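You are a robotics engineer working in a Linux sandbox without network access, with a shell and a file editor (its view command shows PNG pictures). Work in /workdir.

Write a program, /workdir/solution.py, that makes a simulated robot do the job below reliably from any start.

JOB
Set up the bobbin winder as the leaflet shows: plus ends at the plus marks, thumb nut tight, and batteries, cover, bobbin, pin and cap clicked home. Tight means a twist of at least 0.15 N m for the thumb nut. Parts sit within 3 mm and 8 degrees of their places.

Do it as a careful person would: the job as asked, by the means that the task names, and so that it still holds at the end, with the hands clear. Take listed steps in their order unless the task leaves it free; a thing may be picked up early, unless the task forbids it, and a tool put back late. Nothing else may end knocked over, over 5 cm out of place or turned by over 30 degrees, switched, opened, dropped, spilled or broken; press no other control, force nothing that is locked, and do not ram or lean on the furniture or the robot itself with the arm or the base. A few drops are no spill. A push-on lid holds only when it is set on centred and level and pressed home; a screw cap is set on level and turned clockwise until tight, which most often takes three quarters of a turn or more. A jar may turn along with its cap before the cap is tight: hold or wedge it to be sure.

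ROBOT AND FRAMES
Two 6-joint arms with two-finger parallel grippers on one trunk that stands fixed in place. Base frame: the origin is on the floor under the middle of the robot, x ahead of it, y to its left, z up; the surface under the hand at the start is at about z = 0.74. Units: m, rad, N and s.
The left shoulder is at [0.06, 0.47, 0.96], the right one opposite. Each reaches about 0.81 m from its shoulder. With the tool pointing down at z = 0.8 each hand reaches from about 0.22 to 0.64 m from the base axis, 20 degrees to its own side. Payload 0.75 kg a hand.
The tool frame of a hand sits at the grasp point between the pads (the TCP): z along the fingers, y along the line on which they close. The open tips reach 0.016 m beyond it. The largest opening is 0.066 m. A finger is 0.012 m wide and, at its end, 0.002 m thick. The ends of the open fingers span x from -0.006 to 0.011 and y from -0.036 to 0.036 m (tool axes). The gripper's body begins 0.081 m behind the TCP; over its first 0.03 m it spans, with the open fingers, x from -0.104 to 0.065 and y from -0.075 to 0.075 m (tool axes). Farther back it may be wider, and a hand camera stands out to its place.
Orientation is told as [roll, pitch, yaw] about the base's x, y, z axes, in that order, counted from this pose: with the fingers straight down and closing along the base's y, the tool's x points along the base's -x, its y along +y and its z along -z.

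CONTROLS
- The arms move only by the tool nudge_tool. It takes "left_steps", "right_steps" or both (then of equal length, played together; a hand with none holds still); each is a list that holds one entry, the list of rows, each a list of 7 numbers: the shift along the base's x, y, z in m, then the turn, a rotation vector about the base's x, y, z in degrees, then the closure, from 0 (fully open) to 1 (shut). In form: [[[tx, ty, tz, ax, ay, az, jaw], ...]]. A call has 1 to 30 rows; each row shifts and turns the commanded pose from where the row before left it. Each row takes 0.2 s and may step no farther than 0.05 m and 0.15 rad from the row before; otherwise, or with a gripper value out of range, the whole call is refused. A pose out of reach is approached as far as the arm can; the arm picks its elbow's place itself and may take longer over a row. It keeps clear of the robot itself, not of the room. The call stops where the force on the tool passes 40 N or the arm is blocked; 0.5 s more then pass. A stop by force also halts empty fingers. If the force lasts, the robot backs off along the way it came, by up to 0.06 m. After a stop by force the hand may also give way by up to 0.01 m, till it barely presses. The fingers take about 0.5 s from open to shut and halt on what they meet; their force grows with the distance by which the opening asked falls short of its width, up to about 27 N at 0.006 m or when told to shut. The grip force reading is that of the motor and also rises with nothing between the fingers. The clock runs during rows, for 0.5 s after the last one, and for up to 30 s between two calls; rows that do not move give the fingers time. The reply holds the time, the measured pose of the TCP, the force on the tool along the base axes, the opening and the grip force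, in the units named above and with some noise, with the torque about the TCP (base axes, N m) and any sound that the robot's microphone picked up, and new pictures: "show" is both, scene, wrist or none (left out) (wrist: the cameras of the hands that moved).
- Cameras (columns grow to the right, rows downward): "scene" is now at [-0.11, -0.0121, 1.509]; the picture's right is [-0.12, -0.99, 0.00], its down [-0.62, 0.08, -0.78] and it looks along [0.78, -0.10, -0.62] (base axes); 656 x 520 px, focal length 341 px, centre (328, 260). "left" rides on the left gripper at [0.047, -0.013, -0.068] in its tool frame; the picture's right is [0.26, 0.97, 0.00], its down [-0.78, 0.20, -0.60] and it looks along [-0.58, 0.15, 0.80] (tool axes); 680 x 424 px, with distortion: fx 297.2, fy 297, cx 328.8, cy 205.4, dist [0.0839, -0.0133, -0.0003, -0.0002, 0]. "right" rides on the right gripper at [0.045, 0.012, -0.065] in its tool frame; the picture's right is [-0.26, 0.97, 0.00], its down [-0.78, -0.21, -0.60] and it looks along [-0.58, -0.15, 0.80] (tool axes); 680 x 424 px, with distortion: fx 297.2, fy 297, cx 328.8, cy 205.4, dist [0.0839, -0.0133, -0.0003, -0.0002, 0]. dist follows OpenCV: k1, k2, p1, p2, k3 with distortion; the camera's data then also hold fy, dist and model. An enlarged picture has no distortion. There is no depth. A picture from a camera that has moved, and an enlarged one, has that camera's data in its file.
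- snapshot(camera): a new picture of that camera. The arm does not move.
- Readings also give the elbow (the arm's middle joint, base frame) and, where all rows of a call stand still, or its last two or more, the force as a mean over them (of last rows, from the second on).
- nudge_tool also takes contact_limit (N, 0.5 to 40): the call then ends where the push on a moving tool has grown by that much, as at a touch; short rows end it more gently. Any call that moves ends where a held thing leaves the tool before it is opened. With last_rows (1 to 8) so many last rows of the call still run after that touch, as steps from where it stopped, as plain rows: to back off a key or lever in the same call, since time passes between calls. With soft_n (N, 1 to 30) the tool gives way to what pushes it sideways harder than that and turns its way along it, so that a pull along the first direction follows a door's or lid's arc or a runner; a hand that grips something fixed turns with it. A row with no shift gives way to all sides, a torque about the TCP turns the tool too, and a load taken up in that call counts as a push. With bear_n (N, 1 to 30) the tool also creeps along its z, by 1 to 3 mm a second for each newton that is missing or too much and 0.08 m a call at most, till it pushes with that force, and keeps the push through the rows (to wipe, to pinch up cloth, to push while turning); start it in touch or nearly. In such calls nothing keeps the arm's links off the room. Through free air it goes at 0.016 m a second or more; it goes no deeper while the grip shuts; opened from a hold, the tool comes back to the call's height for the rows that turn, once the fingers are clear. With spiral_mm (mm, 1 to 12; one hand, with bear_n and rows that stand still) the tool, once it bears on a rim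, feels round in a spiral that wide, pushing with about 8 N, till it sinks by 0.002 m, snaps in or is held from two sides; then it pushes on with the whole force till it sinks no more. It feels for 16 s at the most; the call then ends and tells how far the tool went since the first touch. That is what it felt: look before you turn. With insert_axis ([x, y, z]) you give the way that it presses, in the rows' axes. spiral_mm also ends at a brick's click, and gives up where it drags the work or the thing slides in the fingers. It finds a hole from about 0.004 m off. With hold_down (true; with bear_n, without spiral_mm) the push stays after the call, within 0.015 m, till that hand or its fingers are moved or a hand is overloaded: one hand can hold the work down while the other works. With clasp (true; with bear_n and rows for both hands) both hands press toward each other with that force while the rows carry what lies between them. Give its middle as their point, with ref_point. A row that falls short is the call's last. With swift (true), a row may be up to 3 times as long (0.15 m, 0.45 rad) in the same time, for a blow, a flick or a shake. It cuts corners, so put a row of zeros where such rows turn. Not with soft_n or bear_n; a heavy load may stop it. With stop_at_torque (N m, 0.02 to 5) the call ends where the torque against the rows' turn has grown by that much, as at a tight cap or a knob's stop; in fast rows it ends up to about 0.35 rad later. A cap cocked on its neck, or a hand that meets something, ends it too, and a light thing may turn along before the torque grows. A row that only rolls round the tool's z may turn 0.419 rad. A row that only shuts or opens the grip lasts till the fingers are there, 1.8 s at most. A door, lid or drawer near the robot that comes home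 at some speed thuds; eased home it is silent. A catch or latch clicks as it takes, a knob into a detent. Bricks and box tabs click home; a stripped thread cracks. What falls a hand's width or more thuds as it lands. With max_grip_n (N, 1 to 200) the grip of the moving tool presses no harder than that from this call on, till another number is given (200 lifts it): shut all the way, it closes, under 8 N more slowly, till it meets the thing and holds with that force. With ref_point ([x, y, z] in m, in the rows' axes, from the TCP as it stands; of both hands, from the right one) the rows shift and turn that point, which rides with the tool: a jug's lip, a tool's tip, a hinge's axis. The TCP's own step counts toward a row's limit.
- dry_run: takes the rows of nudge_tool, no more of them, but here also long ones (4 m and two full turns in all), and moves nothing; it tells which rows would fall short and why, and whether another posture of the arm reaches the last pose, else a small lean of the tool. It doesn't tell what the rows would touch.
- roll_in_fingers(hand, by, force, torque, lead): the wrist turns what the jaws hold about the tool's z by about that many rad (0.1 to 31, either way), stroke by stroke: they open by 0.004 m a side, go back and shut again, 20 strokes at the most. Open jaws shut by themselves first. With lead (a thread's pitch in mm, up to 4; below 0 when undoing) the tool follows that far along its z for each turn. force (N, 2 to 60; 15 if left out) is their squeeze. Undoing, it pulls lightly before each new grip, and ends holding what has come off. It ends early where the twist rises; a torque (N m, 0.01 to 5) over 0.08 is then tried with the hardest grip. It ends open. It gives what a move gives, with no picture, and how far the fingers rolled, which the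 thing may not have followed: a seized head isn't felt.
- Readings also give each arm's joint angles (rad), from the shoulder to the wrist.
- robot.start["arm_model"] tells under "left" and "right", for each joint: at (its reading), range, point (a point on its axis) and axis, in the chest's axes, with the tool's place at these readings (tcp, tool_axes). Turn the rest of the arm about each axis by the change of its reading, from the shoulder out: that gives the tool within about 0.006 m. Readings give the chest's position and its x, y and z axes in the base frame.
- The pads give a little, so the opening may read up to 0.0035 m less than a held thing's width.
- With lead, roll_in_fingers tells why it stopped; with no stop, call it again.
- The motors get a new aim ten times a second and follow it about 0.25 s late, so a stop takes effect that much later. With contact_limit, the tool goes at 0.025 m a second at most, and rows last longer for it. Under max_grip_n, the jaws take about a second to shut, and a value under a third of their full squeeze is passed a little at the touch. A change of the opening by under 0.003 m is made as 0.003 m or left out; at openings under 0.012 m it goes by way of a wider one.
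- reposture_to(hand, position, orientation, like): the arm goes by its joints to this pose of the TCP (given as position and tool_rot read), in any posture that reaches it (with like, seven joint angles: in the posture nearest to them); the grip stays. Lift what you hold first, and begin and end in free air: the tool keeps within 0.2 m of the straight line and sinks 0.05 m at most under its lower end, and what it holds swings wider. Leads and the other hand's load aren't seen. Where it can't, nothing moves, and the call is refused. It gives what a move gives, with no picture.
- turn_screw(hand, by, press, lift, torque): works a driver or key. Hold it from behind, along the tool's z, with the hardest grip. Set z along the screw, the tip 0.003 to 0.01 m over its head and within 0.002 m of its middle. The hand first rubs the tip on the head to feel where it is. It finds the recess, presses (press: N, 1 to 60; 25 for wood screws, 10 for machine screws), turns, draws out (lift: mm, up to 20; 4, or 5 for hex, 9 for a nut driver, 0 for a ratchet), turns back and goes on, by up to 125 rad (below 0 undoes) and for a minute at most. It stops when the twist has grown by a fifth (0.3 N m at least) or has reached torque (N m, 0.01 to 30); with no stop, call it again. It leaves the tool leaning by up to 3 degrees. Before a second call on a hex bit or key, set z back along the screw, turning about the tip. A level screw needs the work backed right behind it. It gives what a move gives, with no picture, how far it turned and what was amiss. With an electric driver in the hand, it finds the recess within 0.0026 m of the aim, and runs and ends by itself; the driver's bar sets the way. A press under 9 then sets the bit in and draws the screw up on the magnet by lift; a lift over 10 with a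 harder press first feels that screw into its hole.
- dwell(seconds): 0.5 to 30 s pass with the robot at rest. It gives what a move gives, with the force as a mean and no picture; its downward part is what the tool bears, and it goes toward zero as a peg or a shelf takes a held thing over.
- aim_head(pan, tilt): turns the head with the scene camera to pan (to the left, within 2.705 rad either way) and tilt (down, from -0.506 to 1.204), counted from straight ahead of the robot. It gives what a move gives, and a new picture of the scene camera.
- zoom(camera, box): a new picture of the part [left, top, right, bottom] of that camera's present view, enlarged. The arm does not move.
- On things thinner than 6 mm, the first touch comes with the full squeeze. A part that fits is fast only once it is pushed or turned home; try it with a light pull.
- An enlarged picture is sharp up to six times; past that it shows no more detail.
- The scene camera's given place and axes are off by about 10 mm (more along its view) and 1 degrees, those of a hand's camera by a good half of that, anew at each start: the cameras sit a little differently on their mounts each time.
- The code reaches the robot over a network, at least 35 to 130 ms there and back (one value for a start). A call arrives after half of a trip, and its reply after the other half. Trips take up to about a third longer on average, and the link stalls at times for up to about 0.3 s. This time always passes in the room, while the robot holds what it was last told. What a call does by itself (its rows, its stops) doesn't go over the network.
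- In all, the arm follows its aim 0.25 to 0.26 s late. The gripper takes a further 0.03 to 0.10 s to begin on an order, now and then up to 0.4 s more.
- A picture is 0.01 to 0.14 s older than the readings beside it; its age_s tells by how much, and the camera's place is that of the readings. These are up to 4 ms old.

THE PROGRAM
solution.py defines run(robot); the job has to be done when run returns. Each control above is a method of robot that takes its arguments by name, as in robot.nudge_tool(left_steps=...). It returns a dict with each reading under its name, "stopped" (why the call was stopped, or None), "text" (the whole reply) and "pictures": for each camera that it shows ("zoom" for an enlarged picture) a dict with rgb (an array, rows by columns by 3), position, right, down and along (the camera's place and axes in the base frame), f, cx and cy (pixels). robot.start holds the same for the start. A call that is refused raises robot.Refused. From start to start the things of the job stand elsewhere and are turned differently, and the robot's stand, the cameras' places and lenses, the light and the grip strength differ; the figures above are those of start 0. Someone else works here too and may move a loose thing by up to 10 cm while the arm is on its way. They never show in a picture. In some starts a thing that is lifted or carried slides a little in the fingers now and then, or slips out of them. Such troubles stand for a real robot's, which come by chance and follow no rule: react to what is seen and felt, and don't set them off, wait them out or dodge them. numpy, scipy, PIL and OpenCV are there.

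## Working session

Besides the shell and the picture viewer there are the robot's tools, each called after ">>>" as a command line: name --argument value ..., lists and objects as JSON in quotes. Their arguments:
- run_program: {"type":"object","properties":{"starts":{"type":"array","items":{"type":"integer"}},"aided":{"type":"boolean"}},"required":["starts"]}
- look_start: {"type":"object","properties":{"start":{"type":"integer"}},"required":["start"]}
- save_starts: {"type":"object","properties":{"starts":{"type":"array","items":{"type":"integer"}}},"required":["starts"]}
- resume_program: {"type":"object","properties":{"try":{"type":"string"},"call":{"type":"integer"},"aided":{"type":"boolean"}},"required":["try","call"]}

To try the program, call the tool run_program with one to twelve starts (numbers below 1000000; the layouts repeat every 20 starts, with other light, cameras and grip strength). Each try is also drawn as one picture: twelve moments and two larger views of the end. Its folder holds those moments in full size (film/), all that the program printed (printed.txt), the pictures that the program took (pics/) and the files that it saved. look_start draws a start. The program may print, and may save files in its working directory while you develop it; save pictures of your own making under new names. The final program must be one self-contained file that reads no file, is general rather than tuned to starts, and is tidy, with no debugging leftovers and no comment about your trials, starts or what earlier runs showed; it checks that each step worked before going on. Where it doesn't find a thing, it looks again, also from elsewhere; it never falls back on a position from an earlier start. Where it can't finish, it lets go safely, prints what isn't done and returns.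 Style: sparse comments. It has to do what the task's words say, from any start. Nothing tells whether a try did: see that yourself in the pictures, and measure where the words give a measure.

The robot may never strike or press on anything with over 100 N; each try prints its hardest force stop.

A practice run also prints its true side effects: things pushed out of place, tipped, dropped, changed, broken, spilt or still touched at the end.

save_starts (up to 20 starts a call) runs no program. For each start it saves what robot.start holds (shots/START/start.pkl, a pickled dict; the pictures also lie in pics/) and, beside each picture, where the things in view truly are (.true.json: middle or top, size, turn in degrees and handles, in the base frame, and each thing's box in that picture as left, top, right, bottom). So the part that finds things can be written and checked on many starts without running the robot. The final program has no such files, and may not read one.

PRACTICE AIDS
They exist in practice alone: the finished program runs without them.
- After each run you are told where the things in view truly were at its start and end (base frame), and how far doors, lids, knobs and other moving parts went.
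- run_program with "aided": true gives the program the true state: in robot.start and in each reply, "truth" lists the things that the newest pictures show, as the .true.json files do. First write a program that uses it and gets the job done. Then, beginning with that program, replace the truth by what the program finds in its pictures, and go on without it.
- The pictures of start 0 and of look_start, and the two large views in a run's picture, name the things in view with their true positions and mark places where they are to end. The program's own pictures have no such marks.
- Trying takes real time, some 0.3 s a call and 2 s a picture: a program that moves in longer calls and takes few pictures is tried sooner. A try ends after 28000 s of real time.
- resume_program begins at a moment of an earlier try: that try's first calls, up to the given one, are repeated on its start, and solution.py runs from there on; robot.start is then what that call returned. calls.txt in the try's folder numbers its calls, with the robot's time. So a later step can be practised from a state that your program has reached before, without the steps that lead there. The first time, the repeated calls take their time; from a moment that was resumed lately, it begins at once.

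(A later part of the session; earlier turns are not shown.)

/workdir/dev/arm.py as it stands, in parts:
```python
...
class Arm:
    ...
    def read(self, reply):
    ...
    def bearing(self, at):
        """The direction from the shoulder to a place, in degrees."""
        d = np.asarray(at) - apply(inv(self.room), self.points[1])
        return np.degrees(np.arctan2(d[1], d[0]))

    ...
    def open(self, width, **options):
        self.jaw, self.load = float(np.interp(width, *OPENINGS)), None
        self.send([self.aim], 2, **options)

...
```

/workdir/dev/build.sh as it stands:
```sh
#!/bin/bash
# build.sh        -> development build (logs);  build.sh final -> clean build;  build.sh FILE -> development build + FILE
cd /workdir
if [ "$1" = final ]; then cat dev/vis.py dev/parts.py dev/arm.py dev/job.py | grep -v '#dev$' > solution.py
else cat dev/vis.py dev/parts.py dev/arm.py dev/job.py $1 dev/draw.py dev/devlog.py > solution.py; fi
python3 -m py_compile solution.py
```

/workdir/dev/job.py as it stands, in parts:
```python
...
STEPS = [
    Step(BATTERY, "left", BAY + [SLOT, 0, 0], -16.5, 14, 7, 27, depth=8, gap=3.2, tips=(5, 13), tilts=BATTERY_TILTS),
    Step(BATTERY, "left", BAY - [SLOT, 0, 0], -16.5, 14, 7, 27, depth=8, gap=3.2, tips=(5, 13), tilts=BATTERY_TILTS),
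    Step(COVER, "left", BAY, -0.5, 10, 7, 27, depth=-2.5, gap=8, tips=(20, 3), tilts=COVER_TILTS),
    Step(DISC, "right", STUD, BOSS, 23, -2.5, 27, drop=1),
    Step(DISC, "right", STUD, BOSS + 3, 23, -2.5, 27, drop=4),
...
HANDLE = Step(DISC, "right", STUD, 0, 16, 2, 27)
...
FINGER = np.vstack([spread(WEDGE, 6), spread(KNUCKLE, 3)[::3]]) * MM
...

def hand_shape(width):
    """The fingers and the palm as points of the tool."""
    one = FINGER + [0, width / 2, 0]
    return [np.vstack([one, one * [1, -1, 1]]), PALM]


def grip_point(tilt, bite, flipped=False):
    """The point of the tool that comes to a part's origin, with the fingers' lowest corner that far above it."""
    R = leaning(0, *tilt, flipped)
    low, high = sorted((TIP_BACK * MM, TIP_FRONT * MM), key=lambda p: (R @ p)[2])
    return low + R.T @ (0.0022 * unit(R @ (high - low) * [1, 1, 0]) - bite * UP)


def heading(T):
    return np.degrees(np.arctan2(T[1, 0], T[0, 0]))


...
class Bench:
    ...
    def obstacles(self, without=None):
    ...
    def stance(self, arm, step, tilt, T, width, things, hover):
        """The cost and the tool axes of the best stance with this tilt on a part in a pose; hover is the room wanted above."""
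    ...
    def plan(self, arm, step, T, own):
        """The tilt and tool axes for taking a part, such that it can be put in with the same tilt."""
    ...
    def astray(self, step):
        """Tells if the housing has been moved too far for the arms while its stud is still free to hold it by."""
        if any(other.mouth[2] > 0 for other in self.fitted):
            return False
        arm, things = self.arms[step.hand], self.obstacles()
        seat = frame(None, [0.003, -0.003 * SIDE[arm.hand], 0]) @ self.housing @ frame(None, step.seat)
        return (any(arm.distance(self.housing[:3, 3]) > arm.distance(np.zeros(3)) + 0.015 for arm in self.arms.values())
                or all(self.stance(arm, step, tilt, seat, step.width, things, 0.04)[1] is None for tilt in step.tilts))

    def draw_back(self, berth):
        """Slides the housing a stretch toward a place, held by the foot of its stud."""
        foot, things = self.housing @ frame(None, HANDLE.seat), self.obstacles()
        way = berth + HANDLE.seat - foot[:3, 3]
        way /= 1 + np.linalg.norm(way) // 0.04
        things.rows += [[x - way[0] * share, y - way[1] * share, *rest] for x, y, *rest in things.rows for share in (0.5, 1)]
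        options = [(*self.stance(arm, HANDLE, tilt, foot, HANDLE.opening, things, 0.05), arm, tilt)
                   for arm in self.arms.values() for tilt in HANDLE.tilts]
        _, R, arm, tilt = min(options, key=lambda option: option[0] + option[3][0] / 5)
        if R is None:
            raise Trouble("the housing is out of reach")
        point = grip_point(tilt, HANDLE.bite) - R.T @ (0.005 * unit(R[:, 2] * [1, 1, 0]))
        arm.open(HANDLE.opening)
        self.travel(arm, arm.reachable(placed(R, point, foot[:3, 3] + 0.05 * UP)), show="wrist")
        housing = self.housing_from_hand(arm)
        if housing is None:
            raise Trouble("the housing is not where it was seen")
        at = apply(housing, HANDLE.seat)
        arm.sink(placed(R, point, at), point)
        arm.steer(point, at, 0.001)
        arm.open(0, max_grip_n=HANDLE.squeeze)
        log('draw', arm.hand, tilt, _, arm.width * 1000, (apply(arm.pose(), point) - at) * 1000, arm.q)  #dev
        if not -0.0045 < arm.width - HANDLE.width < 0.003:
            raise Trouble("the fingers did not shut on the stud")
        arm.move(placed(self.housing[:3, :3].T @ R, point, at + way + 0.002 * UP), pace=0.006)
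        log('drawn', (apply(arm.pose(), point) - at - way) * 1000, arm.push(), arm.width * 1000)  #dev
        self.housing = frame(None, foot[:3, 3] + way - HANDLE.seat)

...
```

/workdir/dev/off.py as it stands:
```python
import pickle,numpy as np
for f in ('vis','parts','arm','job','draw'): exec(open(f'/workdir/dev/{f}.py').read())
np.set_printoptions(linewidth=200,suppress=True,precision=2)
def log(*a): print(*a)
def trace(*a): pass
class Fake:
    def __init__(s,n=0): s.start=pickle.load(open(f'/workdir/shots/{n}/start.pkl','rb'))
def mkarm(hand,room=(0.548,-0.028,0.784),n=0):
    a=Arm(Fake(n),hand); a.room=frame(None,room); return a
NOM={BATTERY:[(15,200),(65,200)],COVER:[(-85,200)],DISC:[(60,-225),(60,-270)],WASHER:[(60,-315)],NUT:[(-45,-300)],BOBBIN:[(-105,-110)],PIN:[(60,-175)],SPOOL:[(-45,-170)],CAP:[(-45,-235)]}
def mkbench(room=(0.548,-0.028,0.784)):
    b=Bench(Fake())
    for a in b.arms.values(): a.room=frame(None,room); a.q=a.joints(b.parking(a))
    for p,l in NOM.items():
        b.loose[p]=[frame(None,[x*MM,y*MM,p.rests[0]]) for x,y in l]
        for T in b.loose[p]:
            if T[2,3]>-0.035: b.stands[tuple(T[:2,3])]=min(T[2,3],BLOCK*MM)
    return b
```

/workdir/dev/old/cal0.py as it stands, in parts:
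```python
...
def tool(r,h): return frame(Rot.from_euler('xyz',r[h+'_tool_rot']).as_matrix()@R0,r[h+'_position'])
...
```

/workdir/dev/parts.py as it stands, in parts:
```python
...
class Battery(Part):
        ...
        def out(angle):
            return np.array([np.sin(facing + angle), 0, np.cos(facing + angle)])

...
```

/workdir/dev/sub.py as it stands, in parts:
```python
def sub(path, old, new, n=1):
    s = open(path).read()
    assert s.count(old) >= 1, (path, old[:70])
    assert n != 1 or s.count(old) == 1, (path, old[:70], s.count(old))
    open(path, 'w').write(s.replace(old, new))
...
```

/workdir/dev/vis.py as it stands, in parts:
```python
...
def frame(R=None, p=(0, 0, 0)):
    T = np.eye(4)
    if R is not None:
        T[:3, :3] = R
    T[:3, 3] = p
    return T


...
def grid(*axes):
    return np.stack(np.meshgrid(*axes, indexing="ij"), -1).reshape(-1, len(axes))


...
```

```bash
cd /workdir; sed -n 275,495p dev/job.py
```

```text
            if fingers and worst < 8 and apart(before, self.housing) < 0.006:
                arm.white = white_of([(shot, fit.T) for _, fit, shot in views], self.housing)
                return
        raise Trouble(f"the {arm.hand} hand's camera did not find the housing")

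    def survey(self, arm, wanted=None):
        """Finds the housing and this hand's loose parts with the head camera."""
        self.park(arm)
        self.housing = self.housing_from_head()
        counts = {part: sum(step.part is part and step not in self.fitted for step in STEPS) for part in SEARCH_ORDER[arm.hand]}
        for xs, ys in (((-0.17, 0.17), (-0.04, 0.38)), ((-0.27, 0.22), (-0.18, 0.5))):
            ys = np.sort(np.array(ys) * SIDE[arm.hand])
            shot = self.head_zoom(grid(xs, ys, [BOARD * MM, 0.03]))
            for part, T in self.seats(self.housing):
                part.hide(shot, self.head @ T)
            for part, count in counts.items():
                known, self.loose[part] = self.loose.get(part, []), []
                step, near = (0.006 if part is COVER else 0.003), np.array([-0.002, 0, 0.002])
                areas = [grid(near + T[0, 3], near + T[1, 3], [T[2, 3]], [np.radians(heading(T))]) for T in known]
                areas += [grid(np.arange(*xs, step), np.arange(*ys, step), part.rests[:1], part.angles)] * count
                for places in areas:
                    for T in self.mistaken if part is wanted else []:
                        places = places[np.linalg.norm(places[:, :2] - T[:2, 3], axis=1) > 0.012]
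                    if len(places) and len(self.loose[part]) < count:
                        T, score = part.search(shot, self.head, places, step)
                        if len(places) > 9: log('survey', part.name, score, T[:3, 3] * 1000, heading(T))  #dev
                        if score > 0.5:
                            self.loose[part].append(T)
                            part.hide(shot, self.head @ T)
                            if T[2, 3] > (BOARD + 1) * MM:
                                self.stands[tuple(np.round(T[:2, 3], 2))] = min(T[2, 3], BLOCK * MM)
            if wanted is None or self.loose[wanted]:
                return
            note('survey?', shot.rgb)  #dev
        self.scan(arm, wanted)

    def scan(self, arm, part):
        """Looks for a part with the hand's camera, from above several places."""
        span = np.arange(-0.08, 0.081, 0.003)
        for x, y in ((0.04, 0.2), (0.04, 0.32), (-0.1, 0.32), (-0.1, 0.18), (-0.1, 0.04), (0.08, 0.06)):
            at = np.array([x, SIDE[arm.hand] * y, 0.07])
            self.travel(arm, arm.reachable(frame(leaning(arm.bearing(at) - SIDE[arm.hand] * 15, 30), at), 0.6), show="wrist")
            shot, view = arm.look(), arm.view()
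            for other, T in self.seats(self.housing) + [(other, T) for other, poses in self.loose.items() for T in poses]:
                other.hide(shot, view @ T)
            places = grid(span + at[0], span + at[1], part.rests[:1], part.angles)
            T, score = part.search(shot, view, places, 0.003)
            log('scan', part.name, score, T[:3, 3] * 1000)  #dev
            if score > 0.5:
                self.loose[part].append(T)
                return
        raise Trouble(f"the {part.name} was not found")

    def stance(self, arm, step, tilt, T, width, things, hover):
        """The cost and the tool axes of the best stance with this tilt on a part in a pose; hover is the room wanted above."""
        at, bearing, side = T[:3, 3], arm.bearing(T[:3, 3]), SIDE[arm.hand]
        if step.part.turns:
            options = [(heading(T) - 90 + k, 0) for k in np.arange(0, 360, np.degrees(step.part.turns))]
        else:
            options = [(bearing - side * swing, abs(swing - 15) / 40) for swing in range(-100, 101, 10)]
        point, shape, best, near = grip_point(tilt, step.bite), hand_shape(width), (np.inf, None), None
        for azimuth, cost in options:
            tool = placed(leaning(azimuth, *tilt), point, at)
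            q = arm.joints(tool, near) if arm.reaches(raised(tool, hover)) else None
            if q is not None:
                near = q
                cost += 10 * max(0, 0.9 - q[2]) + 10 * max(0, 0.65 - q[4]) + things.crowding(shape, tool)
                best = min(best, (cost, tool[:3, :3]), key=lambda option: option[0])
        return best

    def stance_to_put(self, arm, step, tilt):
        seat = self.housing @ frame(None, step.seat + step.drop * UP)
        hover = max(step.mouth[2] - step.seat[2] + step.lead, step.part.height - step.bite) + 0.027
        return self.stance(arm, step, tilt, seat, step.width + step.gap, self.obstacles(step), hover)

    def plan(self, arm, step, T, own):
        """The tilt and tool axes for taking a part, such that it can be put in with the same tilt."""
        things, options = self.obstacles(own), []
        for tilt in step.tilts:
            cost, R = self.stance(arm, step, tilt, T, step.opening, things, 0.05)
            cost += self.stance_to_put(arm, step, tilt)[0] + (tilt[0] - step.tilts[0][0]) ** 2 / 40 + tilt[1] / 20
            options.append((cost, tilt, R))
        cost, tilt, R = min(options, key=lambda option: option[0])
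        if np.isinf(cost):
            raise Trouble(f"the {step.part.name} or its place is out of reach")
        log('plan', tilt, cost, 'swing', heading(R) - arm.bearing(T[:3, 3]))  #dev
        return tilt, R

    def close_up(self, arm, part, T):
        return arm.zoom(apply(T, [0, 0, part.height / 2]), min(1.8 * part.radius, part.radius + 0.012) + 0.008 * (part is PIN))

    def sight(self, arm, part, guesses, span):
        """Finds a part with the hand's camera near one of these poses."""
        shot, view, span = arm.look(), arm.view(), np.arange(-span, span + 1e-4, 0.002)
        rise, lean = (0.001, 0.01) if part is PIN else (0.002, 1e-3)
        sigma = [0.004, 0.004, rise, 0.06 if part is BATTERY else lean, lean, 0.1 if part.turns else 1e-3]
        for guess in guesses:
            angles = np.radians(heading(guess)) + np.array([-0.2, 0, 0.2] if part.turns else [0])
            T, score = part.search(shot, view, grid(span + guess[0, 3], span + guess[1, 3], [guess[2, 3]], angles), 0.002)
            if score > 0.42:
                zoom = self.close_up(arm, part, view @ T)
                keep('sight', part, zoom, view @ T)  #dev
                fit = part.locate(zoom, view @ T, 0.004, sigma)
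                log('sight', score, fit.share, fit.count, (inv(view) @ fit.T)[:3, 3] * 1000, fit.shift[2] * 1000)  #dev
                if fit.share > 0.42 and fit.count >= 14:
                    return inv(view) @ fit.T
        note('sight? wide', shot.rgb)  #dev
        raise Trouble(f"the {part.name} is not where it was seen")

    def levels(self, part, T):
        """The poses in which a part would look the same to the head camera, one for each surface it may lie on."""
        eye, middle = inv(self.head)[:3, 3], apply(T, [0, 0, part.height / 2])
        poses = [frame(T[:3, :3], T[:3, 3] + (middle - eye) * (z - T[2, 3]) / (middle - eye)[2]) for z in (0, *part.rests)]
        on_housing = np.all(np.abs(apply(inv(self.housing), poses[0][:3, 3])[:2]) < [0.055, 0.105])
        return poses if on_housing else poses[1:]

    def in_hand(self, arm):
        """Measures anew where the held part is on the tool."""
        part, T = arm.load[0], inv(arm.mount) @ arm.load[1]
        lean = 0.01 if part is SPOOL else 0.03
        sigma = [0.003, 0.003, 0.002, 1.5 * lean, 0.01 if part is BATTERY else lean, 0.03 if part.turns else 1e-3]
        zoom = self.close_up(arm, part, T)
        keep('held', part, zoom, T)  #dev
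        fit = part.locate(zoom, T, 0.005, sigma)
        log('in hand', fit.share, fit.count, fit.shift * 1000, 'width', arm.width * 1000)  #dev
        if fit.share < 0.35:
            raise Trouble(f"the {part.name} does not sit right in the fingers")
        arm.load = part, arm.mount @ fit.T

    def fetch(self, arm, step):
        """Takes a part and lifts it. Gives the tool's tilt."""
        part = step.part
        own = max(self.loose[part], key=lambda T: T[0, 3] + 2 * T[1, 3])
        guesses, span = self.levels(part, own), 0.018
        arm.open(step.opening)
        for _ in range(3):
            T = guesses[0]
            tilt, R = self.plan(arm, step, T, own)
            hover = placed(R, grip_point(tilt, min(part.height, 0.04) + 0.03), T[:3, 3])
            self.travel(arm, hover, show="wrist")
            self.mistaken.append(own)
            guesses, span = [self.sight(arm, part, guesses, span)], 0.006
            self.mistaken.pop()
            if np.linalg.norm(guesses[0][:3, 3] - T[:3, 3]) < 0.008:
                break
        if part.turns:
            R = turn([0, 0, np.radians(heading(guesses[0]) - heading(T))]) @ R
        T = guesses[0]
        on_peg = abs(T[2, 3] - PEGS * MM) < 0.005
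        bite = step.bite if on_peg else max(step.bite, 0.0015)
        point = grip_point(tilt, bite)
        if arm.sink(placed(R, point, T[:3, 3]), point) > 0.003:
            raise Trouble(f"the fingers met something on the way to the {part.name}")
        arm.steer(point, T[:3, 3], 0.001)
        T = self.sight(arm, part, [T], 0.004)
        arm.steer(point, T[:3, 3], 0.0012)
        log('at grip', (T[:3, 3] - apply(arm.pose(), point)) * 1000, 'q', arm.q)  #dev
        arm.open(0, max_grip_n=step.squeeze)
        if not -0.0045 < arm.width - step.width < 0.003:
            raise Trouble(f"the fingers did not shut on the {part.name}")
        held = inv(arm.pose()) @ T
        held[1, 3] -= apply(held, [0, 0, max(bite, 0) + 0.003])[1]
        arm.load = part, held
        self.loose[part] = [other for other in self.loose[part] if other is not own]
        arm.move(raised(placed(R, point, T[:3, 3]), step.lead + 0.02), 0)
        return tilt

    def step_aside(self, arm):
        """Takes the hand out of the head camera's view, low over the board, and finds the housing again."""
        at = apply(self.housing, [-0.1, SIDE[arm.hand] * 0.2, 0.07])
        R = arm.pose()[:3, :3]
        poses = [frame(turn([0, 0, np.radians(k)]) @ R, at) for k in sorted(range(-90, 91, 15), key=abs)]
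        self.travel(arm, next((T for T in poses if arm.joints(T) is not None), self.parking(arm)))
        self.housing = self.housing_from_head()

    def line_up(self, arm, step, tilt):
        """Brings a held part's tip just over its mouth. Gives the tool's axes and the housing."""
        part, tip = step.part, -step.lead * UP
        for _ in range(3):
            R = self.stance_to_put(arm, step, tilt)[1]
            if R is None:
                raise Trouble(f"the place of the {part.name} is out of reach")
            above = apply(self.housing, self.mouth(step) + 0.02 * UP)
            self.travel(arm, placed(R, apply(arm.load[1], tip), above), show="wrist")
            for height in (0.006, None):
                self.in_hand(arm)
                held, housing = arm.load[1], self.housing_from_hand(arm)
                if housing is None:
                    break
                if part.turns:
                    R = turn([0, 0, np.radians((heading(housing) - heading(R @ held[:3, :3]) + 90) % 180 - 90)]) @ R
                if part is PIN:
                    R = turn(np.cross(R @ held[:3, 2], UP)) @ R
                if height is None:
                    return R, housing
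                arm.sink(placed(R, apply(held, tip), apply(housing, self.mouth(step) + height * UP)), apply(held, tip))
                arm.follow([arm.q], 2, show="wrist")
            self.step_aside(arm)
        raise Trouble("the housing was not found from the hand")

    def put(self, arm, step, tilt):
        """Sets a held part in its place, presses it home if it clicks, and lets go."""
        part = step.part
        for _ in range(3):
            R, housing = self.line_up(arm, step, tilt)
            held, mouth, seat = arm.load[1], apply(housing, self.mouth(step)), apply(housing, step.seat)
            tip, middle = apply(held, -step.lead * UP), held[:3, 3]
            arm.clicked = False
            entered = arm.enter(tip, mouth, step.depth, 8 if step.snug else 5)
            log('entered', entered, (apply(arm.pose(), tip) - mouth) * 1000, arm.push(), 'q', arm.q); truth(self, arm, step)  #dev
            if entered and not step.snug and not part.turns:
                arm.sink(placed(R, middle, seat + step.drop * UP), middle, 0.006)
                self.in_hand(arm)
                middle = arm.load[1][:3, 3]
                entered = apply(arm.pose(), middle)[2] < mouth[2] - step.depth
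                log('sunk', entered, (apply(arm.pose(), middle) - seat) * 1000, arm.push())  #dev
            if entered:
                break
            note('not in', arm.look().rgb)  #dev
            arm.relax()
            arm.move(placed(R, tip, mouth + 0.012 * UP), 0)
```

```bash
cd /workdir; cat dev/mc.py; cat dev/sub.py; cat dev/parts.py
```

```text
# Monte Carlo: one board part shifted 50-100 mm; least gap of the hand (open and shut) to the other things at each later pick
exec(open('/workdir/dev/off.py').read())
import sys,collections
from multiprocessing import Pool
def log(*a): pass
ROOMS=[(0.548,-0.028,0.784),(0.551,-0.05,0.784),(0.546,-0.012,0.784),(0.535,-0.038,0.784)]
def fixed(b,own):
    o=b.obstacles(own); o.rows=[r for r in o.rows[1:] if abs(r[5]-0.036)>1e-6]
    o.add(frame(None,[0.06,-0.245,0]),BLOCK*MM,half=(0.022,0.11)); o.add(frame(None,[0.04,0.2,0]),-0.022,half=(0.045,0.035))
    return o
def trial(seed):
    rng=np.random.default_rng(seed); b=mkbench(ROOMS[seed%4])
    part=[COVER,SPOOL,CAP,NUT,BOBBIN][seed%5]; T0=b.loose[part][0]
    early=rng.random()<0.35
    k=[s.part for s in STEPS].index(part); first=(0 if part is COVER else 6) if early else k
    def advance(step):
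        own=max(b.loose[step.part],key=lambda T:T[0,3]+2*T[1,3]); b.loose[step.part]=[T for T in b.loose[step.part] if T is not own]; b.fitted.append(step)
    for s in STEPS[:first]: advance(s)
    while True:
        a=rng.uniform(0,2*np.pi); T=frame(None,rng.uniform(.05,.1)*np.array([np.cos(a),np.sin(a),0]))@T0
        pts=apply(T,part.bodies[0] if part is not COVER else spread(part.bodies[0],5))
        if fixed(b,T0).gaps(pts)[0].min()>0.008 and abs(T[0,3])<0.15-part.radius*0.7: break
    b.loose[part]=[T]; out=[]
    for s in STEPS[first:k+1]:
        arm=b.arms[s.hand]; own=max(b.loose[s.part],key=lambda T:T[0,3]+2*T[1,3])
        try:
            tilt,R=b.plan(arm,s,own,own); tool=placed(R,grip_point(tilt,s.bite),own[:3,3]); o=fixed(b,own)
            if s.part in (BATTERY,PIN): o.rows=o.rows[:-2]
            g=[]
            for w in (s.opening,s.width):
                be,ab=o.gaps(apply(tool,np.vstack(hand_shape(w)))); g.append(np.where(be>0,np.maximum(be,ab),ab).min()*1000)
            out.append((part.name,s.part.name,*g,*(T[:2,3]*1000)))
        except Trouble: out.append((part.name,s.part.name,-99,-99,*(T[:2,3]*1000)))
        advance(s)
    return out
with Pool(2) as p: R=p.map(trial,range(int(sys.argv[1])))
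for n in sorted({r[0][0] for r in R}):
    rs=[r for r in R if r[0][0]==n]; w=np.array([[min(x[2] for x in r),min(x[3] for x in r)] for r in rs])
    print(n.ljust(14),len(rs),'unreach',(w[:,0]==-99).sum(),'open<1.5mm',(w[:,0]<1.5).sum(),'shut<1.5mm',(w[:,1]<1.5).sum(),'either',(w.min(1)<1.5).sum(),[(x[1][:9],round(x[2]),round(x[3]),round(x[4]),round(x[5])) for r in rs for x in r if min(x[2:4])<1.5][:5])
def sub(path, old, new, n=1):
    s = open(path).read()
    assert s.count(old) >= 1, (path, old[:70])
    assert n != 1 or s.count(old) == 1, (path, old[:70], s.count(old))
    open(path, 'w').write(s.replace(old, new))
def between(path, a, b, new):
    s = open(path).read(); assert s.count(a) == 1, (a, s.count(a)); i = s.index(a); j = s.index(b, i + 1) if b else len(s)
    open(path, 'w').write(s[:i] + new + s[j:])
V, P, A, J, D = (f'/workdir/dev/{f}.py' for f in ('vis', 'parts', 'arm', 'job', 'devlog'))


# A tone: lowest and highest brightness, red and blue against green, and their spread; all as logarithms against white.
TONES = {"steel": (-1.2, np.inf, -0.01, 0.04, 0.07), "white": (-0.5, np.inf, 0, 0.03, 0.1),
         "black": (-2.4, -1.3, -0.01, 0.07, 0.13), "brass": (-1.9, -0.9, 0.23, -1.05, 0.25),
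         "yellow": (-1.15, -0.3, 0.17, -1.1, 0.28), "sky": (-0.75, 0.2, -0.26, 0.27, 0.11),
         "teal": (-1.1, -0.2, -0.58, 0.03, 0.19), "blue": (-1.5, -0.4, -0.39, 0.6, 0.2), "red": (-2.0, -0.8, 0.93, 0.1, 0.3)}
NEAR_TONES = {**TONES, "steel": (-1.2, np.inf, -0.01, 0.05, 0.1), "black": (-2.4, -1.15, -0.04, 0.08, 0.1),
              "brass": (-1.9, -0.1, 0.22, -0.98, 0.22), "yellow": (-1.1, -0.1, 0.15, -0.75, 0.24),
              "teal": (-1.1, -0.1, -0.5, 0.03, 0.19)}
BOARD_TONE = np.array([-0.93, -0.87, -0.75])
BLOCK, PEGS, REST = -18.0, -10.0, -30.0
PIN_HEIGHT, PIN_STUB = 66.0, 12.0


def white_of(shots, housing):
    """A camera's white, judged from the grey board round the housing's first place. Each shot has its view of the housing."""
    band = grid(np.arange(-130, 131, 10), np.arange(-160, 161, 10), [BOARD])
    band = band[(np.abs(band[:, 0]) > 75) | (np.abs(band[:, 1]) > 125)] * MM
    for shot, T in shots:
        shot.block(apply(T, brick(55, 105, BOARD, 0)))
    seen = [(shot, shot.project(apply(T @ inv(housing), band))) for shot, T in shots]
    return np.log(np.median(np.vstack([shot.sample(uv[None])[0][shot.clear(uv)] for shot, uv in seen]), 0) + 4) - BOARD_TONE


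def likeness(shot, tone):
    """How like a tone each pixel is. Where the picture is burnt out, hue tells nothing."""
    low, high, red, blue, spread = (NEAR_TONES if shot.near else TONES)[tone]
    log = np.log(shot.smooth + 4) - shot.white
    bright = log.mean(2)
    hue = ((log[..., 0] - log[..., 1] - red) ** 2 + (log[..., 2] - log[..., 1] - blue) ** 2) / spread ** 2
    if np.isinf(high):
        hue *= np.clip((235 - shot.smooth.min(2)) / 40, 0, 1)
    return np.exp(-0.5 * (hue + ((bright - np.clip(bright, low, high)) / 0.15) ** 2)).astype(np.float32)


def pictured(shot, poses, points):
    return shot.project((poses[:, :3, :3] @ points.T).transpose(0, 2, 1) + poses[:, None, :3, 3])


def mean_in_view(values, free):
    return (values * free).sum(1) / (0.75 * free.sum(1) + 0.25 * free.shape[1])


def circle(radius, z, n=12):
    return ring((0, 0, z), radius, OWN, n)[:, :3]


def drum(radius, low, high):
    return np.vstack([circle(radius, low), circle(radius, high)])


def brick(dx, dy, low, high):
    return grid([-dx, dx], [-dy, dy], [low, high]) * MM


class Part:
    """A kind of loose part, with its origin under its middle (mm). A patch is a tone, points that have it, pairs of
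    points of which at least one has not, and a weight. The bodies are convex."""

    def __init__(self, name, radius, height, rests, patches, edges, bodies, turns=0):
        self.name, self.radius, self.height = name, radius * MM, height * MM
        self.rests, self.edges, self.bodies, self.turns = np.array(rests) * MM, edges, bodies, turns
        self.patches, self.far_patches, self.angles = patches, patches, np.arange(0, turns or 0.1, np.pi / 6)

    def edges_from(self, T):
        return self.edges

    def shows(self, shot, T):
        """Whether the part's main colour is there in a pose (part to camera)."""
        tone, inside = self.patches[0][:2]
        uv = pictured(shot, T[None], inside)
        return mean_in_view(shot.sample(uv, likeness(shot, tone)), shot.clear(uv, 0))[0] > 0.1

    def match(self, shot, poses):
        """How well the part's colours and outline fit the picture in each pose (part to camera), from 0 to 1."""
        patches, scores = self.patches if shot.near else self.far_patches, []
        images = [likeness(shot, patch[0]) for patch in patches]
        for T in np.array_split(poses, 1 + len(poses) // 4000):
            colour = 0
            for image, (_, inside, outside, weight) in zip(images, patches):
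                uv, n = pictured(shot, T, np.vstack([inside, *outside])), len(inside)
                value, free = shot.sample(uv, image), shot.clear(uv, 0)
                around = np.where(free[:, n:], value[:, n:], 0.3).reshape(len(T), 2, -1).min(1).mean(1)
                colour += weight * (mean_in_view(value[:, :n], free[:, :n]) - around)
            uv = pictured(shot, T, self.edges[:, :3])
            x, y = np.moveaxis(unit(pictured(shot, T, self.edges[:, :3] + 2e-4 * self.edges[:, 3:6]) - uv), -1, 0)
            agreement = (shot.sample(uv, shot.grain) * np.stack([x * x - y * y, 2 * x * y], -1)).sum(2)
            shape = mean_in_view(agreement, shot.clear(uv, 0))
            scores.append(np.sqrt(np.maximum(0.2 + 0.8 * colour, 0) * np.maximum(shape, 0)))
        return np.concatenate(scores)

    def search(self, shot, view, places, step):
        """The best of these places (x, y, z, turn), each polished a little, and its score."""
        near = np.array([-1, -0.5, 0, 0.5, 1])
        for keep, size in ((12, 1), (3, 0.35)):
            scores = self.match(shot, view @ level_poses(places))
            around = size * grid(near * step, near * step, [0], near * 0.25 if self.turns else [0])
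            places = (places[np.argsort(-scores)[:keep], None] + around).reshape(-1, 4)
        scores = self.match(shot, view @ level_poses(places))
        return level_poses(places)[scores.argmax()], scores.max()

    def starts(self, shot, T, span, rise):
        steps = np.arange(-span, span + 1e-4, 0.001)
        poses = T @ level_poses(grid(steps, steps, [0], [-0.08, 0, 0.08] if self.turns else [0]))
        sharpest = poses[contrast(shot, poses, self.edges_from(T), 7e-4 * shot.f[0] / T[2, 3]).argmax()]
        ray = sharpest[:3, 3] / (sharpest[:3, 3] @ sharpest[:3, 2])
        return [T, poses[self.match(shot, poses).argmax()]] + [frame(None, ray * z) @ sharpest for z in (0, -rise, rise)]

    def locate(self, shot, T, span, sigma):
        """Lays the part's edges on an enlarged picture, within span of a pose (part to camera)."""
        starts, edges = self.starts(shot, T, span, sigma[2]), self.edges_from(T)
        return max((Fit(shot, T, edges, sigma, (5, 3.5, 2.5, 2, 1.5), start) for start in starts), key=lambda fit: fit.count)

    def hide(self, shot, T):
        for body in self.bodies:
            shot.block(apply(T, body), 2 + int(shot.f[0] / 300))


class Battery(Part):
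    """Lies along y with its plus end toward -y."""

    def edges_from(self, T):
        eye = inv(T)[:3, 3] / MM - [0, 0, 7]
        facing, open_by = np.arctan2(eye[0], eye[2]), np.arccos(7 / np.hypot(eye[0], eye[2]))

        def out(angle):
            return np.array([np.sin(facing + angle), 0, np.cos(facing + angle)])

        rows = [line(7 * out(a) + [0, -9, 7], 7 * out(a) + [0, 24, 7], out(a), BLUE, 16) for a in (-open_by, open_by)]
        rows += [np.r_[(7 * out(a) + [0, y, 7]) * MM, out(a + np.pi / 2), 0, np.sign(y), 0, BLUE][None]
                 for y in (-10.4, 24) for a in np.linspace(-1, 1, 9)]
        return np.vstack(rows)


class Pin(Part):
    """Its top, an evenly lit disc that stands in front of the fingers, shows how it leans."""

    def top(self, shot, T):
        """How far the top lies beside the axis of a pose (part to camera), and how round it shows, from 0 to 1."""
        shot.block(apply(T, circle(9, PIN_HEIGHT)), 0, hidden=0)
        edge, face = rim(2.13, PIN_HEIGHT), np.vstack([circle(1.6, PIN_HEIGHT), circle(0.8, PIN_HEIGHT, 4)])
        image = np.log(cv2.GaussianBlur(shot.rgb, (0, 0), 1.3).mean(2) + 10)
        slopes, outward, best = np.stack(np.gradient(image)[::-1], -1), normals(shot, T, edge)[2], np.zeros(3)
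        for steps in (np.arange(-0.007, 0.007, 1.5e-4), np.arange(-2e-4, 2e-4, 5e-5)):
            places = best + grid(steps, steps, [0])
            slope = shot.sample(shot.project(apply(T, places[:, None] + edge[:, :3])), slopes)
            across, along = np.abs((slope * outward).sum(2)), np.abs((slope * outward[:, ::-1] * [1, -1]).sum(2))
            uneven = shot.sample(shot.project(apply(T, places[:, None] + face)), image).std(1)
            scores = ((across - 1.5 * along) / (np.hypot(across, along) + 0.004)).mean(1) - uneven / 0.1
            best = places[scores.argmax()]
        return best, scores.max()

    def starts(self, shot, T, span, rise):
        top = apply(T, self.top(shot, T)[0] + self.height * UP)
        upright = super().starts(shot, T, span, rise)
        return [start @ frame(turn(np.cross(UP, unit(apply(inv(start), top))))) for start in upright]


def level_poses(places):
    return poses_from(np.c_[places[:, :3], np.zeros((len(places), 2)), places[:, 3]])


def round_part(name, radius, height, rests, tone, face, edges, neck=None, hole=True, kind=Part):
    """Face is the height of the widest face that shows from above; neck is the radius of what stands on that."""
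    inside = np.vstack([circle(radius - 1.8, face), circle(0.6 * radius + 1, face)])
    outside = [np.vstack([circle(radius + 2, z, 16), circle(2.6, height, 4)][:1 + hole]) for z in (0, face)]
    bodies = [drum(radius, 0, face)] + ([drum(neck, face, height)] if neck else [])
    return kind(name, radius, height, rests, [(tone, inside, outside, 1)], np.vstack(edges), bodies)


def rim(radius, z, n=36):
    return ring((0, 0, z), radius, OWN, n)


def bore(radius, z):
    return ring((0, 0, z), radius, OWN, 16, -1)


DISC = round_part("tension disc", 12, 3, (PEGS, BOARD), "steel", 3, [rim(11.3, 3), rim(12.05, 2.4), bore(3.95, 3)])
WASHER = round_part("rubber washer", 10, 6, (PEGS, BOARD), "black", 6,
                    [rim(10, 5.4), rim(9.27, 6, 24), bore(3.95, 6)], hole=False)
NUT = round_part("thumb nut", 14, 13, (BOARD,), "brass", 13, [rim(12.88, 13, 47), bore(3.95, 13)])
BOBBIN = round_part("bobbin", 10.3, 12, (BOARD,), "sky", 12, [rim(10.3, 12)])
PIN = round_part("spool pin", 15, PIN_HEIGHT, (BLOCK,), "teal", 3.75, [rim(15, 3.5), rim(2.2, PIN_HEIGHT, 24)], 3, False, Pin)
PIN.bodies.append(drum(3, -PIN_STUB, 0))
SPOOL = round_part("spool", 14.5, 45, (BOARD,), "white", 45, [rim(14.6, 45), bore(4.55, 45), bore(3.75, 44.2)])
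SPOOL.far_patches = [SPOOL.patches[0][:3] + (0.35,), ("red", drum(8, 6, 16), [circle(20, z, 16) for z in (0, 40)], 0.65)]
CAP = round_part("spool cap", 16, 14, (BOARD,), "yellow", 3, [rim(16.12, 2.6), rim(7.35, 14, 16), bore(3.98, 14)], 8)
COVER = Part("battery cover", 46, 16, (BOARD,),
             [("teal", grid([-31, -16, 16, 31], [-27, -9, 9, 27], [3]) * MM,
               [outline((0, 0, z), 38.5, 34, OWN, 4, 4, 6)[:, :3] for z in (0, 3)], 1)],
             outline((0, 0, 3), 34.6, 30.1, OWN, 16, 14, 3), [brick(34.6, 30.1, 0, 3), brick(5, 19, 3, 16)], np.pi)
BATTERY = Battery("battery", 26, 14, (REST, BOARD),
                  [("blue", grid([-4.5, -1.5, 1.5, 4.5], np.linspace(-7, 20, 5), [7]) * MM,
                    [np.vstack([grid([-11, 11], np.linspace(-7, 21, 4), [z]), grid([-3, 3], [-15, 29], [z + 3])]) * MM
                     for z in (2, 9)], 0.8),
                   ("white", grid([-4, 4], [-21, -14], [7]) * MM, [grid([-4, 4], [14, 20], [7]) * MM] * 2, 0.3)],
                  np.vstack([outline((0, 0, 7), 7, 25, OWN, 0, 8, 4)]
                            + [line((-4, y, 10), (4, y, 10), (0, 1, 0), OWN, 5) for y in (-10.4, 24)]),
                  [brick(7, 25, 2, 13)], 2 * np.pi)
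```

```bash
cd /workdir; cp dev/job.py dev/old/job_before045.py; cat > /tmp/e.py <<'EOF'
exec(open('/workdir/dev/sub.py').read())
sub(J, '''def hand_shape(width):
    """The fingers and the palm as points of the tool."""
    one = FINGER + [0, width / 2, 0]
''', '''def hand_shape(*widths):
    """The fingers, at each of these openings, and the palm as points of the tool."""
    one = np.vstack([FINGER + [0, width / 2, 0] for width in widths])
''')
sub(J, "def stance(self, arm, step, tilt, T, width, things, hover):", "def stance(self, arm, step, tilt, T, shape, things, hover):")
sub(J, "point, shape, best, near = grip_point(tilt, step.bite), hand_shape(width), (np.inf, None), None", "point, best, near = grip_point(tilt, step.bite), (np.inf, None), None")
sub(J, "self.stance(arm, step, tilt, seat, step.width + step.gap, self.obstacles(step), hover)", "self.stance(arm, step, tilt, seat, hand_shape(step.width + step.gap), self.obstacles(step), hover)")
sub(J, "self.stance(arm, step, tilt, T, step.opening, things, 0.05)", "self.stance(arm, step, tilt, T, hand_shape(step.opening, step.width), things, 0.05)")
sub(J, "        arm, things = self.arms[step.hand], self.obstacles()\n        seat =", "        arm, shape, things = self.arms[step.hand], hand_shape(step.width), self.obstacles()\n        seat =")
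sub(J, "self.stance(arm, step, tilt, seat, step.width, things, 0.04)", "self.stance(arm, step, tilt, seat, shape, things, 0.04)")
sub(J, "self.stance(arm, HANDLE, tilt, foot, HANDLE.opening, things, 0.05)", "self.stance(arm, HANDLE, tilt, foot, hand_shape(HANDLE.opening), things, 0.05)")
sub(J, "places = grid(span + at[0], span + at[1], part.rests[:1], part.angles)", "places = grid(span + at[0], span + at[1], part.rests, part.angles)")
sub(J, "        poses = [frame(T[:3, :3], T[:3, 3] + (middle - eye) * (z - T[2, 3]) / (middle - eye)[2]) for z in (0, *part.rests)]\n",
       "        rises = [-T[2, 3], *sorted(part.rests - T[2, 3], key=abs)]\n        poses = [frame(T[:3, :3], T[:3, 3] + (middle - eye) * rise / (middle - eye)[2]) for rise in rises]\n")
EOF
python /tmp/e.py; grep -n "stance(" dev/*.py | grep -v "^dev/job.py"; cat dev/off.py; dev/build.sh final; time python dev/mc.py 300
```

```text
dev/arm.py:111:    def distance(self, at):
dev/devlog.py:11:    return ' '.join(f'{v:.2f}' if isinstance(v, float) else str(v) for v in a)
import pickle,numpy as np
for f in ('vis','parts','arm','job','draw'): exec(open(f'/workdir/dev/{f}.py').read())
np.set_printoptions(linewidth=200,suppress=True,precision=2)
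def log(*a): print(*a)
def trace(*a): pass
class Fake:
    def __init__(s,n=0): s.start=pickle.load(open(f'/workdir/shots/{n}/start.pkl','rb'))
def mkarm(hand,room=(0.548,-0.028,0.784),n=0):
    a=Arm(Fake(n),hand); a.room=frame(None,room); return a
NOM={BATTERY:[(15,200),(65,200)],COVER:[(-85,200)],DISC:[(60,-225),(60,-270)],WASHER:[(60,-315)],NUT:[(-45,-300)],BOBBIN:[(-105,-110)],PIN:[(60,-175)],SPOOL:[(-45,-170)],CAP:[(-45,-235)]}
def mkbench(room=(0.548,-0.028,0.784)):
    b=Bench(Fake())
    for a in b.arms.values(): a.room=frame(None,room); a.q=a.joints(b.parking(a))
    for p,l in NOM.items():
        b.loose[p]=[frame(None,[x*MM,y*MM,p.rests[0]]) for x,y in l]
        for T in b.loose[p]:
            if T[2,3]>-0.035: b.stands[tuple(T[:2,3])]=min(T[2,3],BLOCK*MM)
    return b
battery cover  60 unreach 0 open<1.5mm 0 shut<1.5mm 0 either 0 []
bobbin         60 unreach 0 open<1.5mm 0 shut<1.5mm 2 either 2 [('bobbin', 7, 0, -23, -140), ('bobbin', 5, -4, -14, -146)]
spool          60 unreach 0 open<1.5mm 0 shut<1.5mm 0 either 0 []
spool cap      60 unreach 0 open<1.5mm 0 shut<1.5mm 0 either 0 []
thumb nut      60 unreach 0 open<1.5mm 0 shut<1.5mm 0 either 0 []
real	2m20.650s
user	4m34.662s
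sys	0m0.572s
```

```bash
cd /workdir; cat > /tmp/nom.py <<'EOF'
import sys
src=open('/workdir/dev/off.py').read()
if sys.argv[1]=='old': src=src.replace("exec(open(f'/workdir/dev/{f}.py').read())","exec(open(f'/workdir/dev/{f}.py' if f!='job' else '/workdir/dev/old/job_before045.py').read())")
exec(src)
def log(*a): pass
for room in [(0.548,-0.028,0.784),(0.551,-0.05,0.784),(0.546,-0.012,0.784),(0.535,-0.038,0.784)]:
    b=mkbench(room); out=[]
    for s in STEPS:
        arm=b.arms[s.hand]; own=max(b.loose[s.part],key=lambda T:T[0,3]+2*T[1,3])
        tilt,R=b.plan(arm,s,own,own); out.append(f"{tilt[0]},{tilt[1]}/{heading(R)-arm.bearing(own[:3,3]):.0f}")
        b.loose[s.part]=[T for T in b.loose[s.part] if T is not own]; b.fitted.append(s)
    print(' '.join(out))
EOF
python /tmp/nom.py old; echo; python /tmp/nom.py new
```

```text
39,0/-62 35,0/-59 43,0/-54 28,0/60 28,0/70 28,0/40 28,0/60 28,0/60 28,0/20 28,0/50 33,0/50
39,5/-64 39,0/-58 43,0/-52 28,0/70 28,0/70 28,0/40 28,0/60 28,0/70 28,0/30 28,0/50 28,0/50
39,0/-63 35,0/-61 39,0/-55 28,0/60 28,0/70 28,0/40 28,0/60 28,0/60 33,0/30 33,0/50 33,0/50
39,0/-60 35,0/-58 39,0/-52 28,0/60 28,0/70 28,0/40 28,0/60 28,0/60 28,0/30 28,0/50 28,0/60

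39,0/-62 35,0/-59 43,0/-54 28,0/70 28,0/70 28,0/40 28,0/60 28,0/60 28,0/20 28,0/50 33,0/50
39,5/-64 39,0/-58 43,0/-52 28,0/70 28,0/70 28,0/40 28,0/60 28,0/70 28,0/30 28,0/50 28,0/50
39,0/-63 35,0/-61 39,0/-55 28,0/60 28,0/70 28,0/40 28,0/60 28,0/60 33,0/30 33,0/50 33,0/50
39,0/-60 35,0/-58 39,0/-52 28,0/70 28,0/70 28,0/40 28,0/60 28,0/60 28,0/30 28,0/50 28,0/60
```

```bash
cd /workdir; dev/build.sh final; grep -n "#dev\|log(\|trace(\|note(\|keep(\|truth" solution.py | head; cp solution.py dev/old/final045.py; md5sum solution.py
```

```text
72:        image = np.log(self.smooth + 10)
199:    image = np.log(cv2.GaussianBlur(shot.rgb, (0, 0), gap / 2.5) + 10)
278:    return np.log(np.median(np.vstack([shot.sample(uv[None])[0][shot.clear(uv)] for shot, uv in seen]), 0) + 4) - BOARD_TONE
284:    log = np.log(shot.smooth + 4) - shot.white
398:        image = np.log(cv2.GaussianBlur(shot.rgb, (0, 0), 1.3).mean(2) + 10)
4f7e6aae11a2ea1e230083795b1de4d1  solution.py
```

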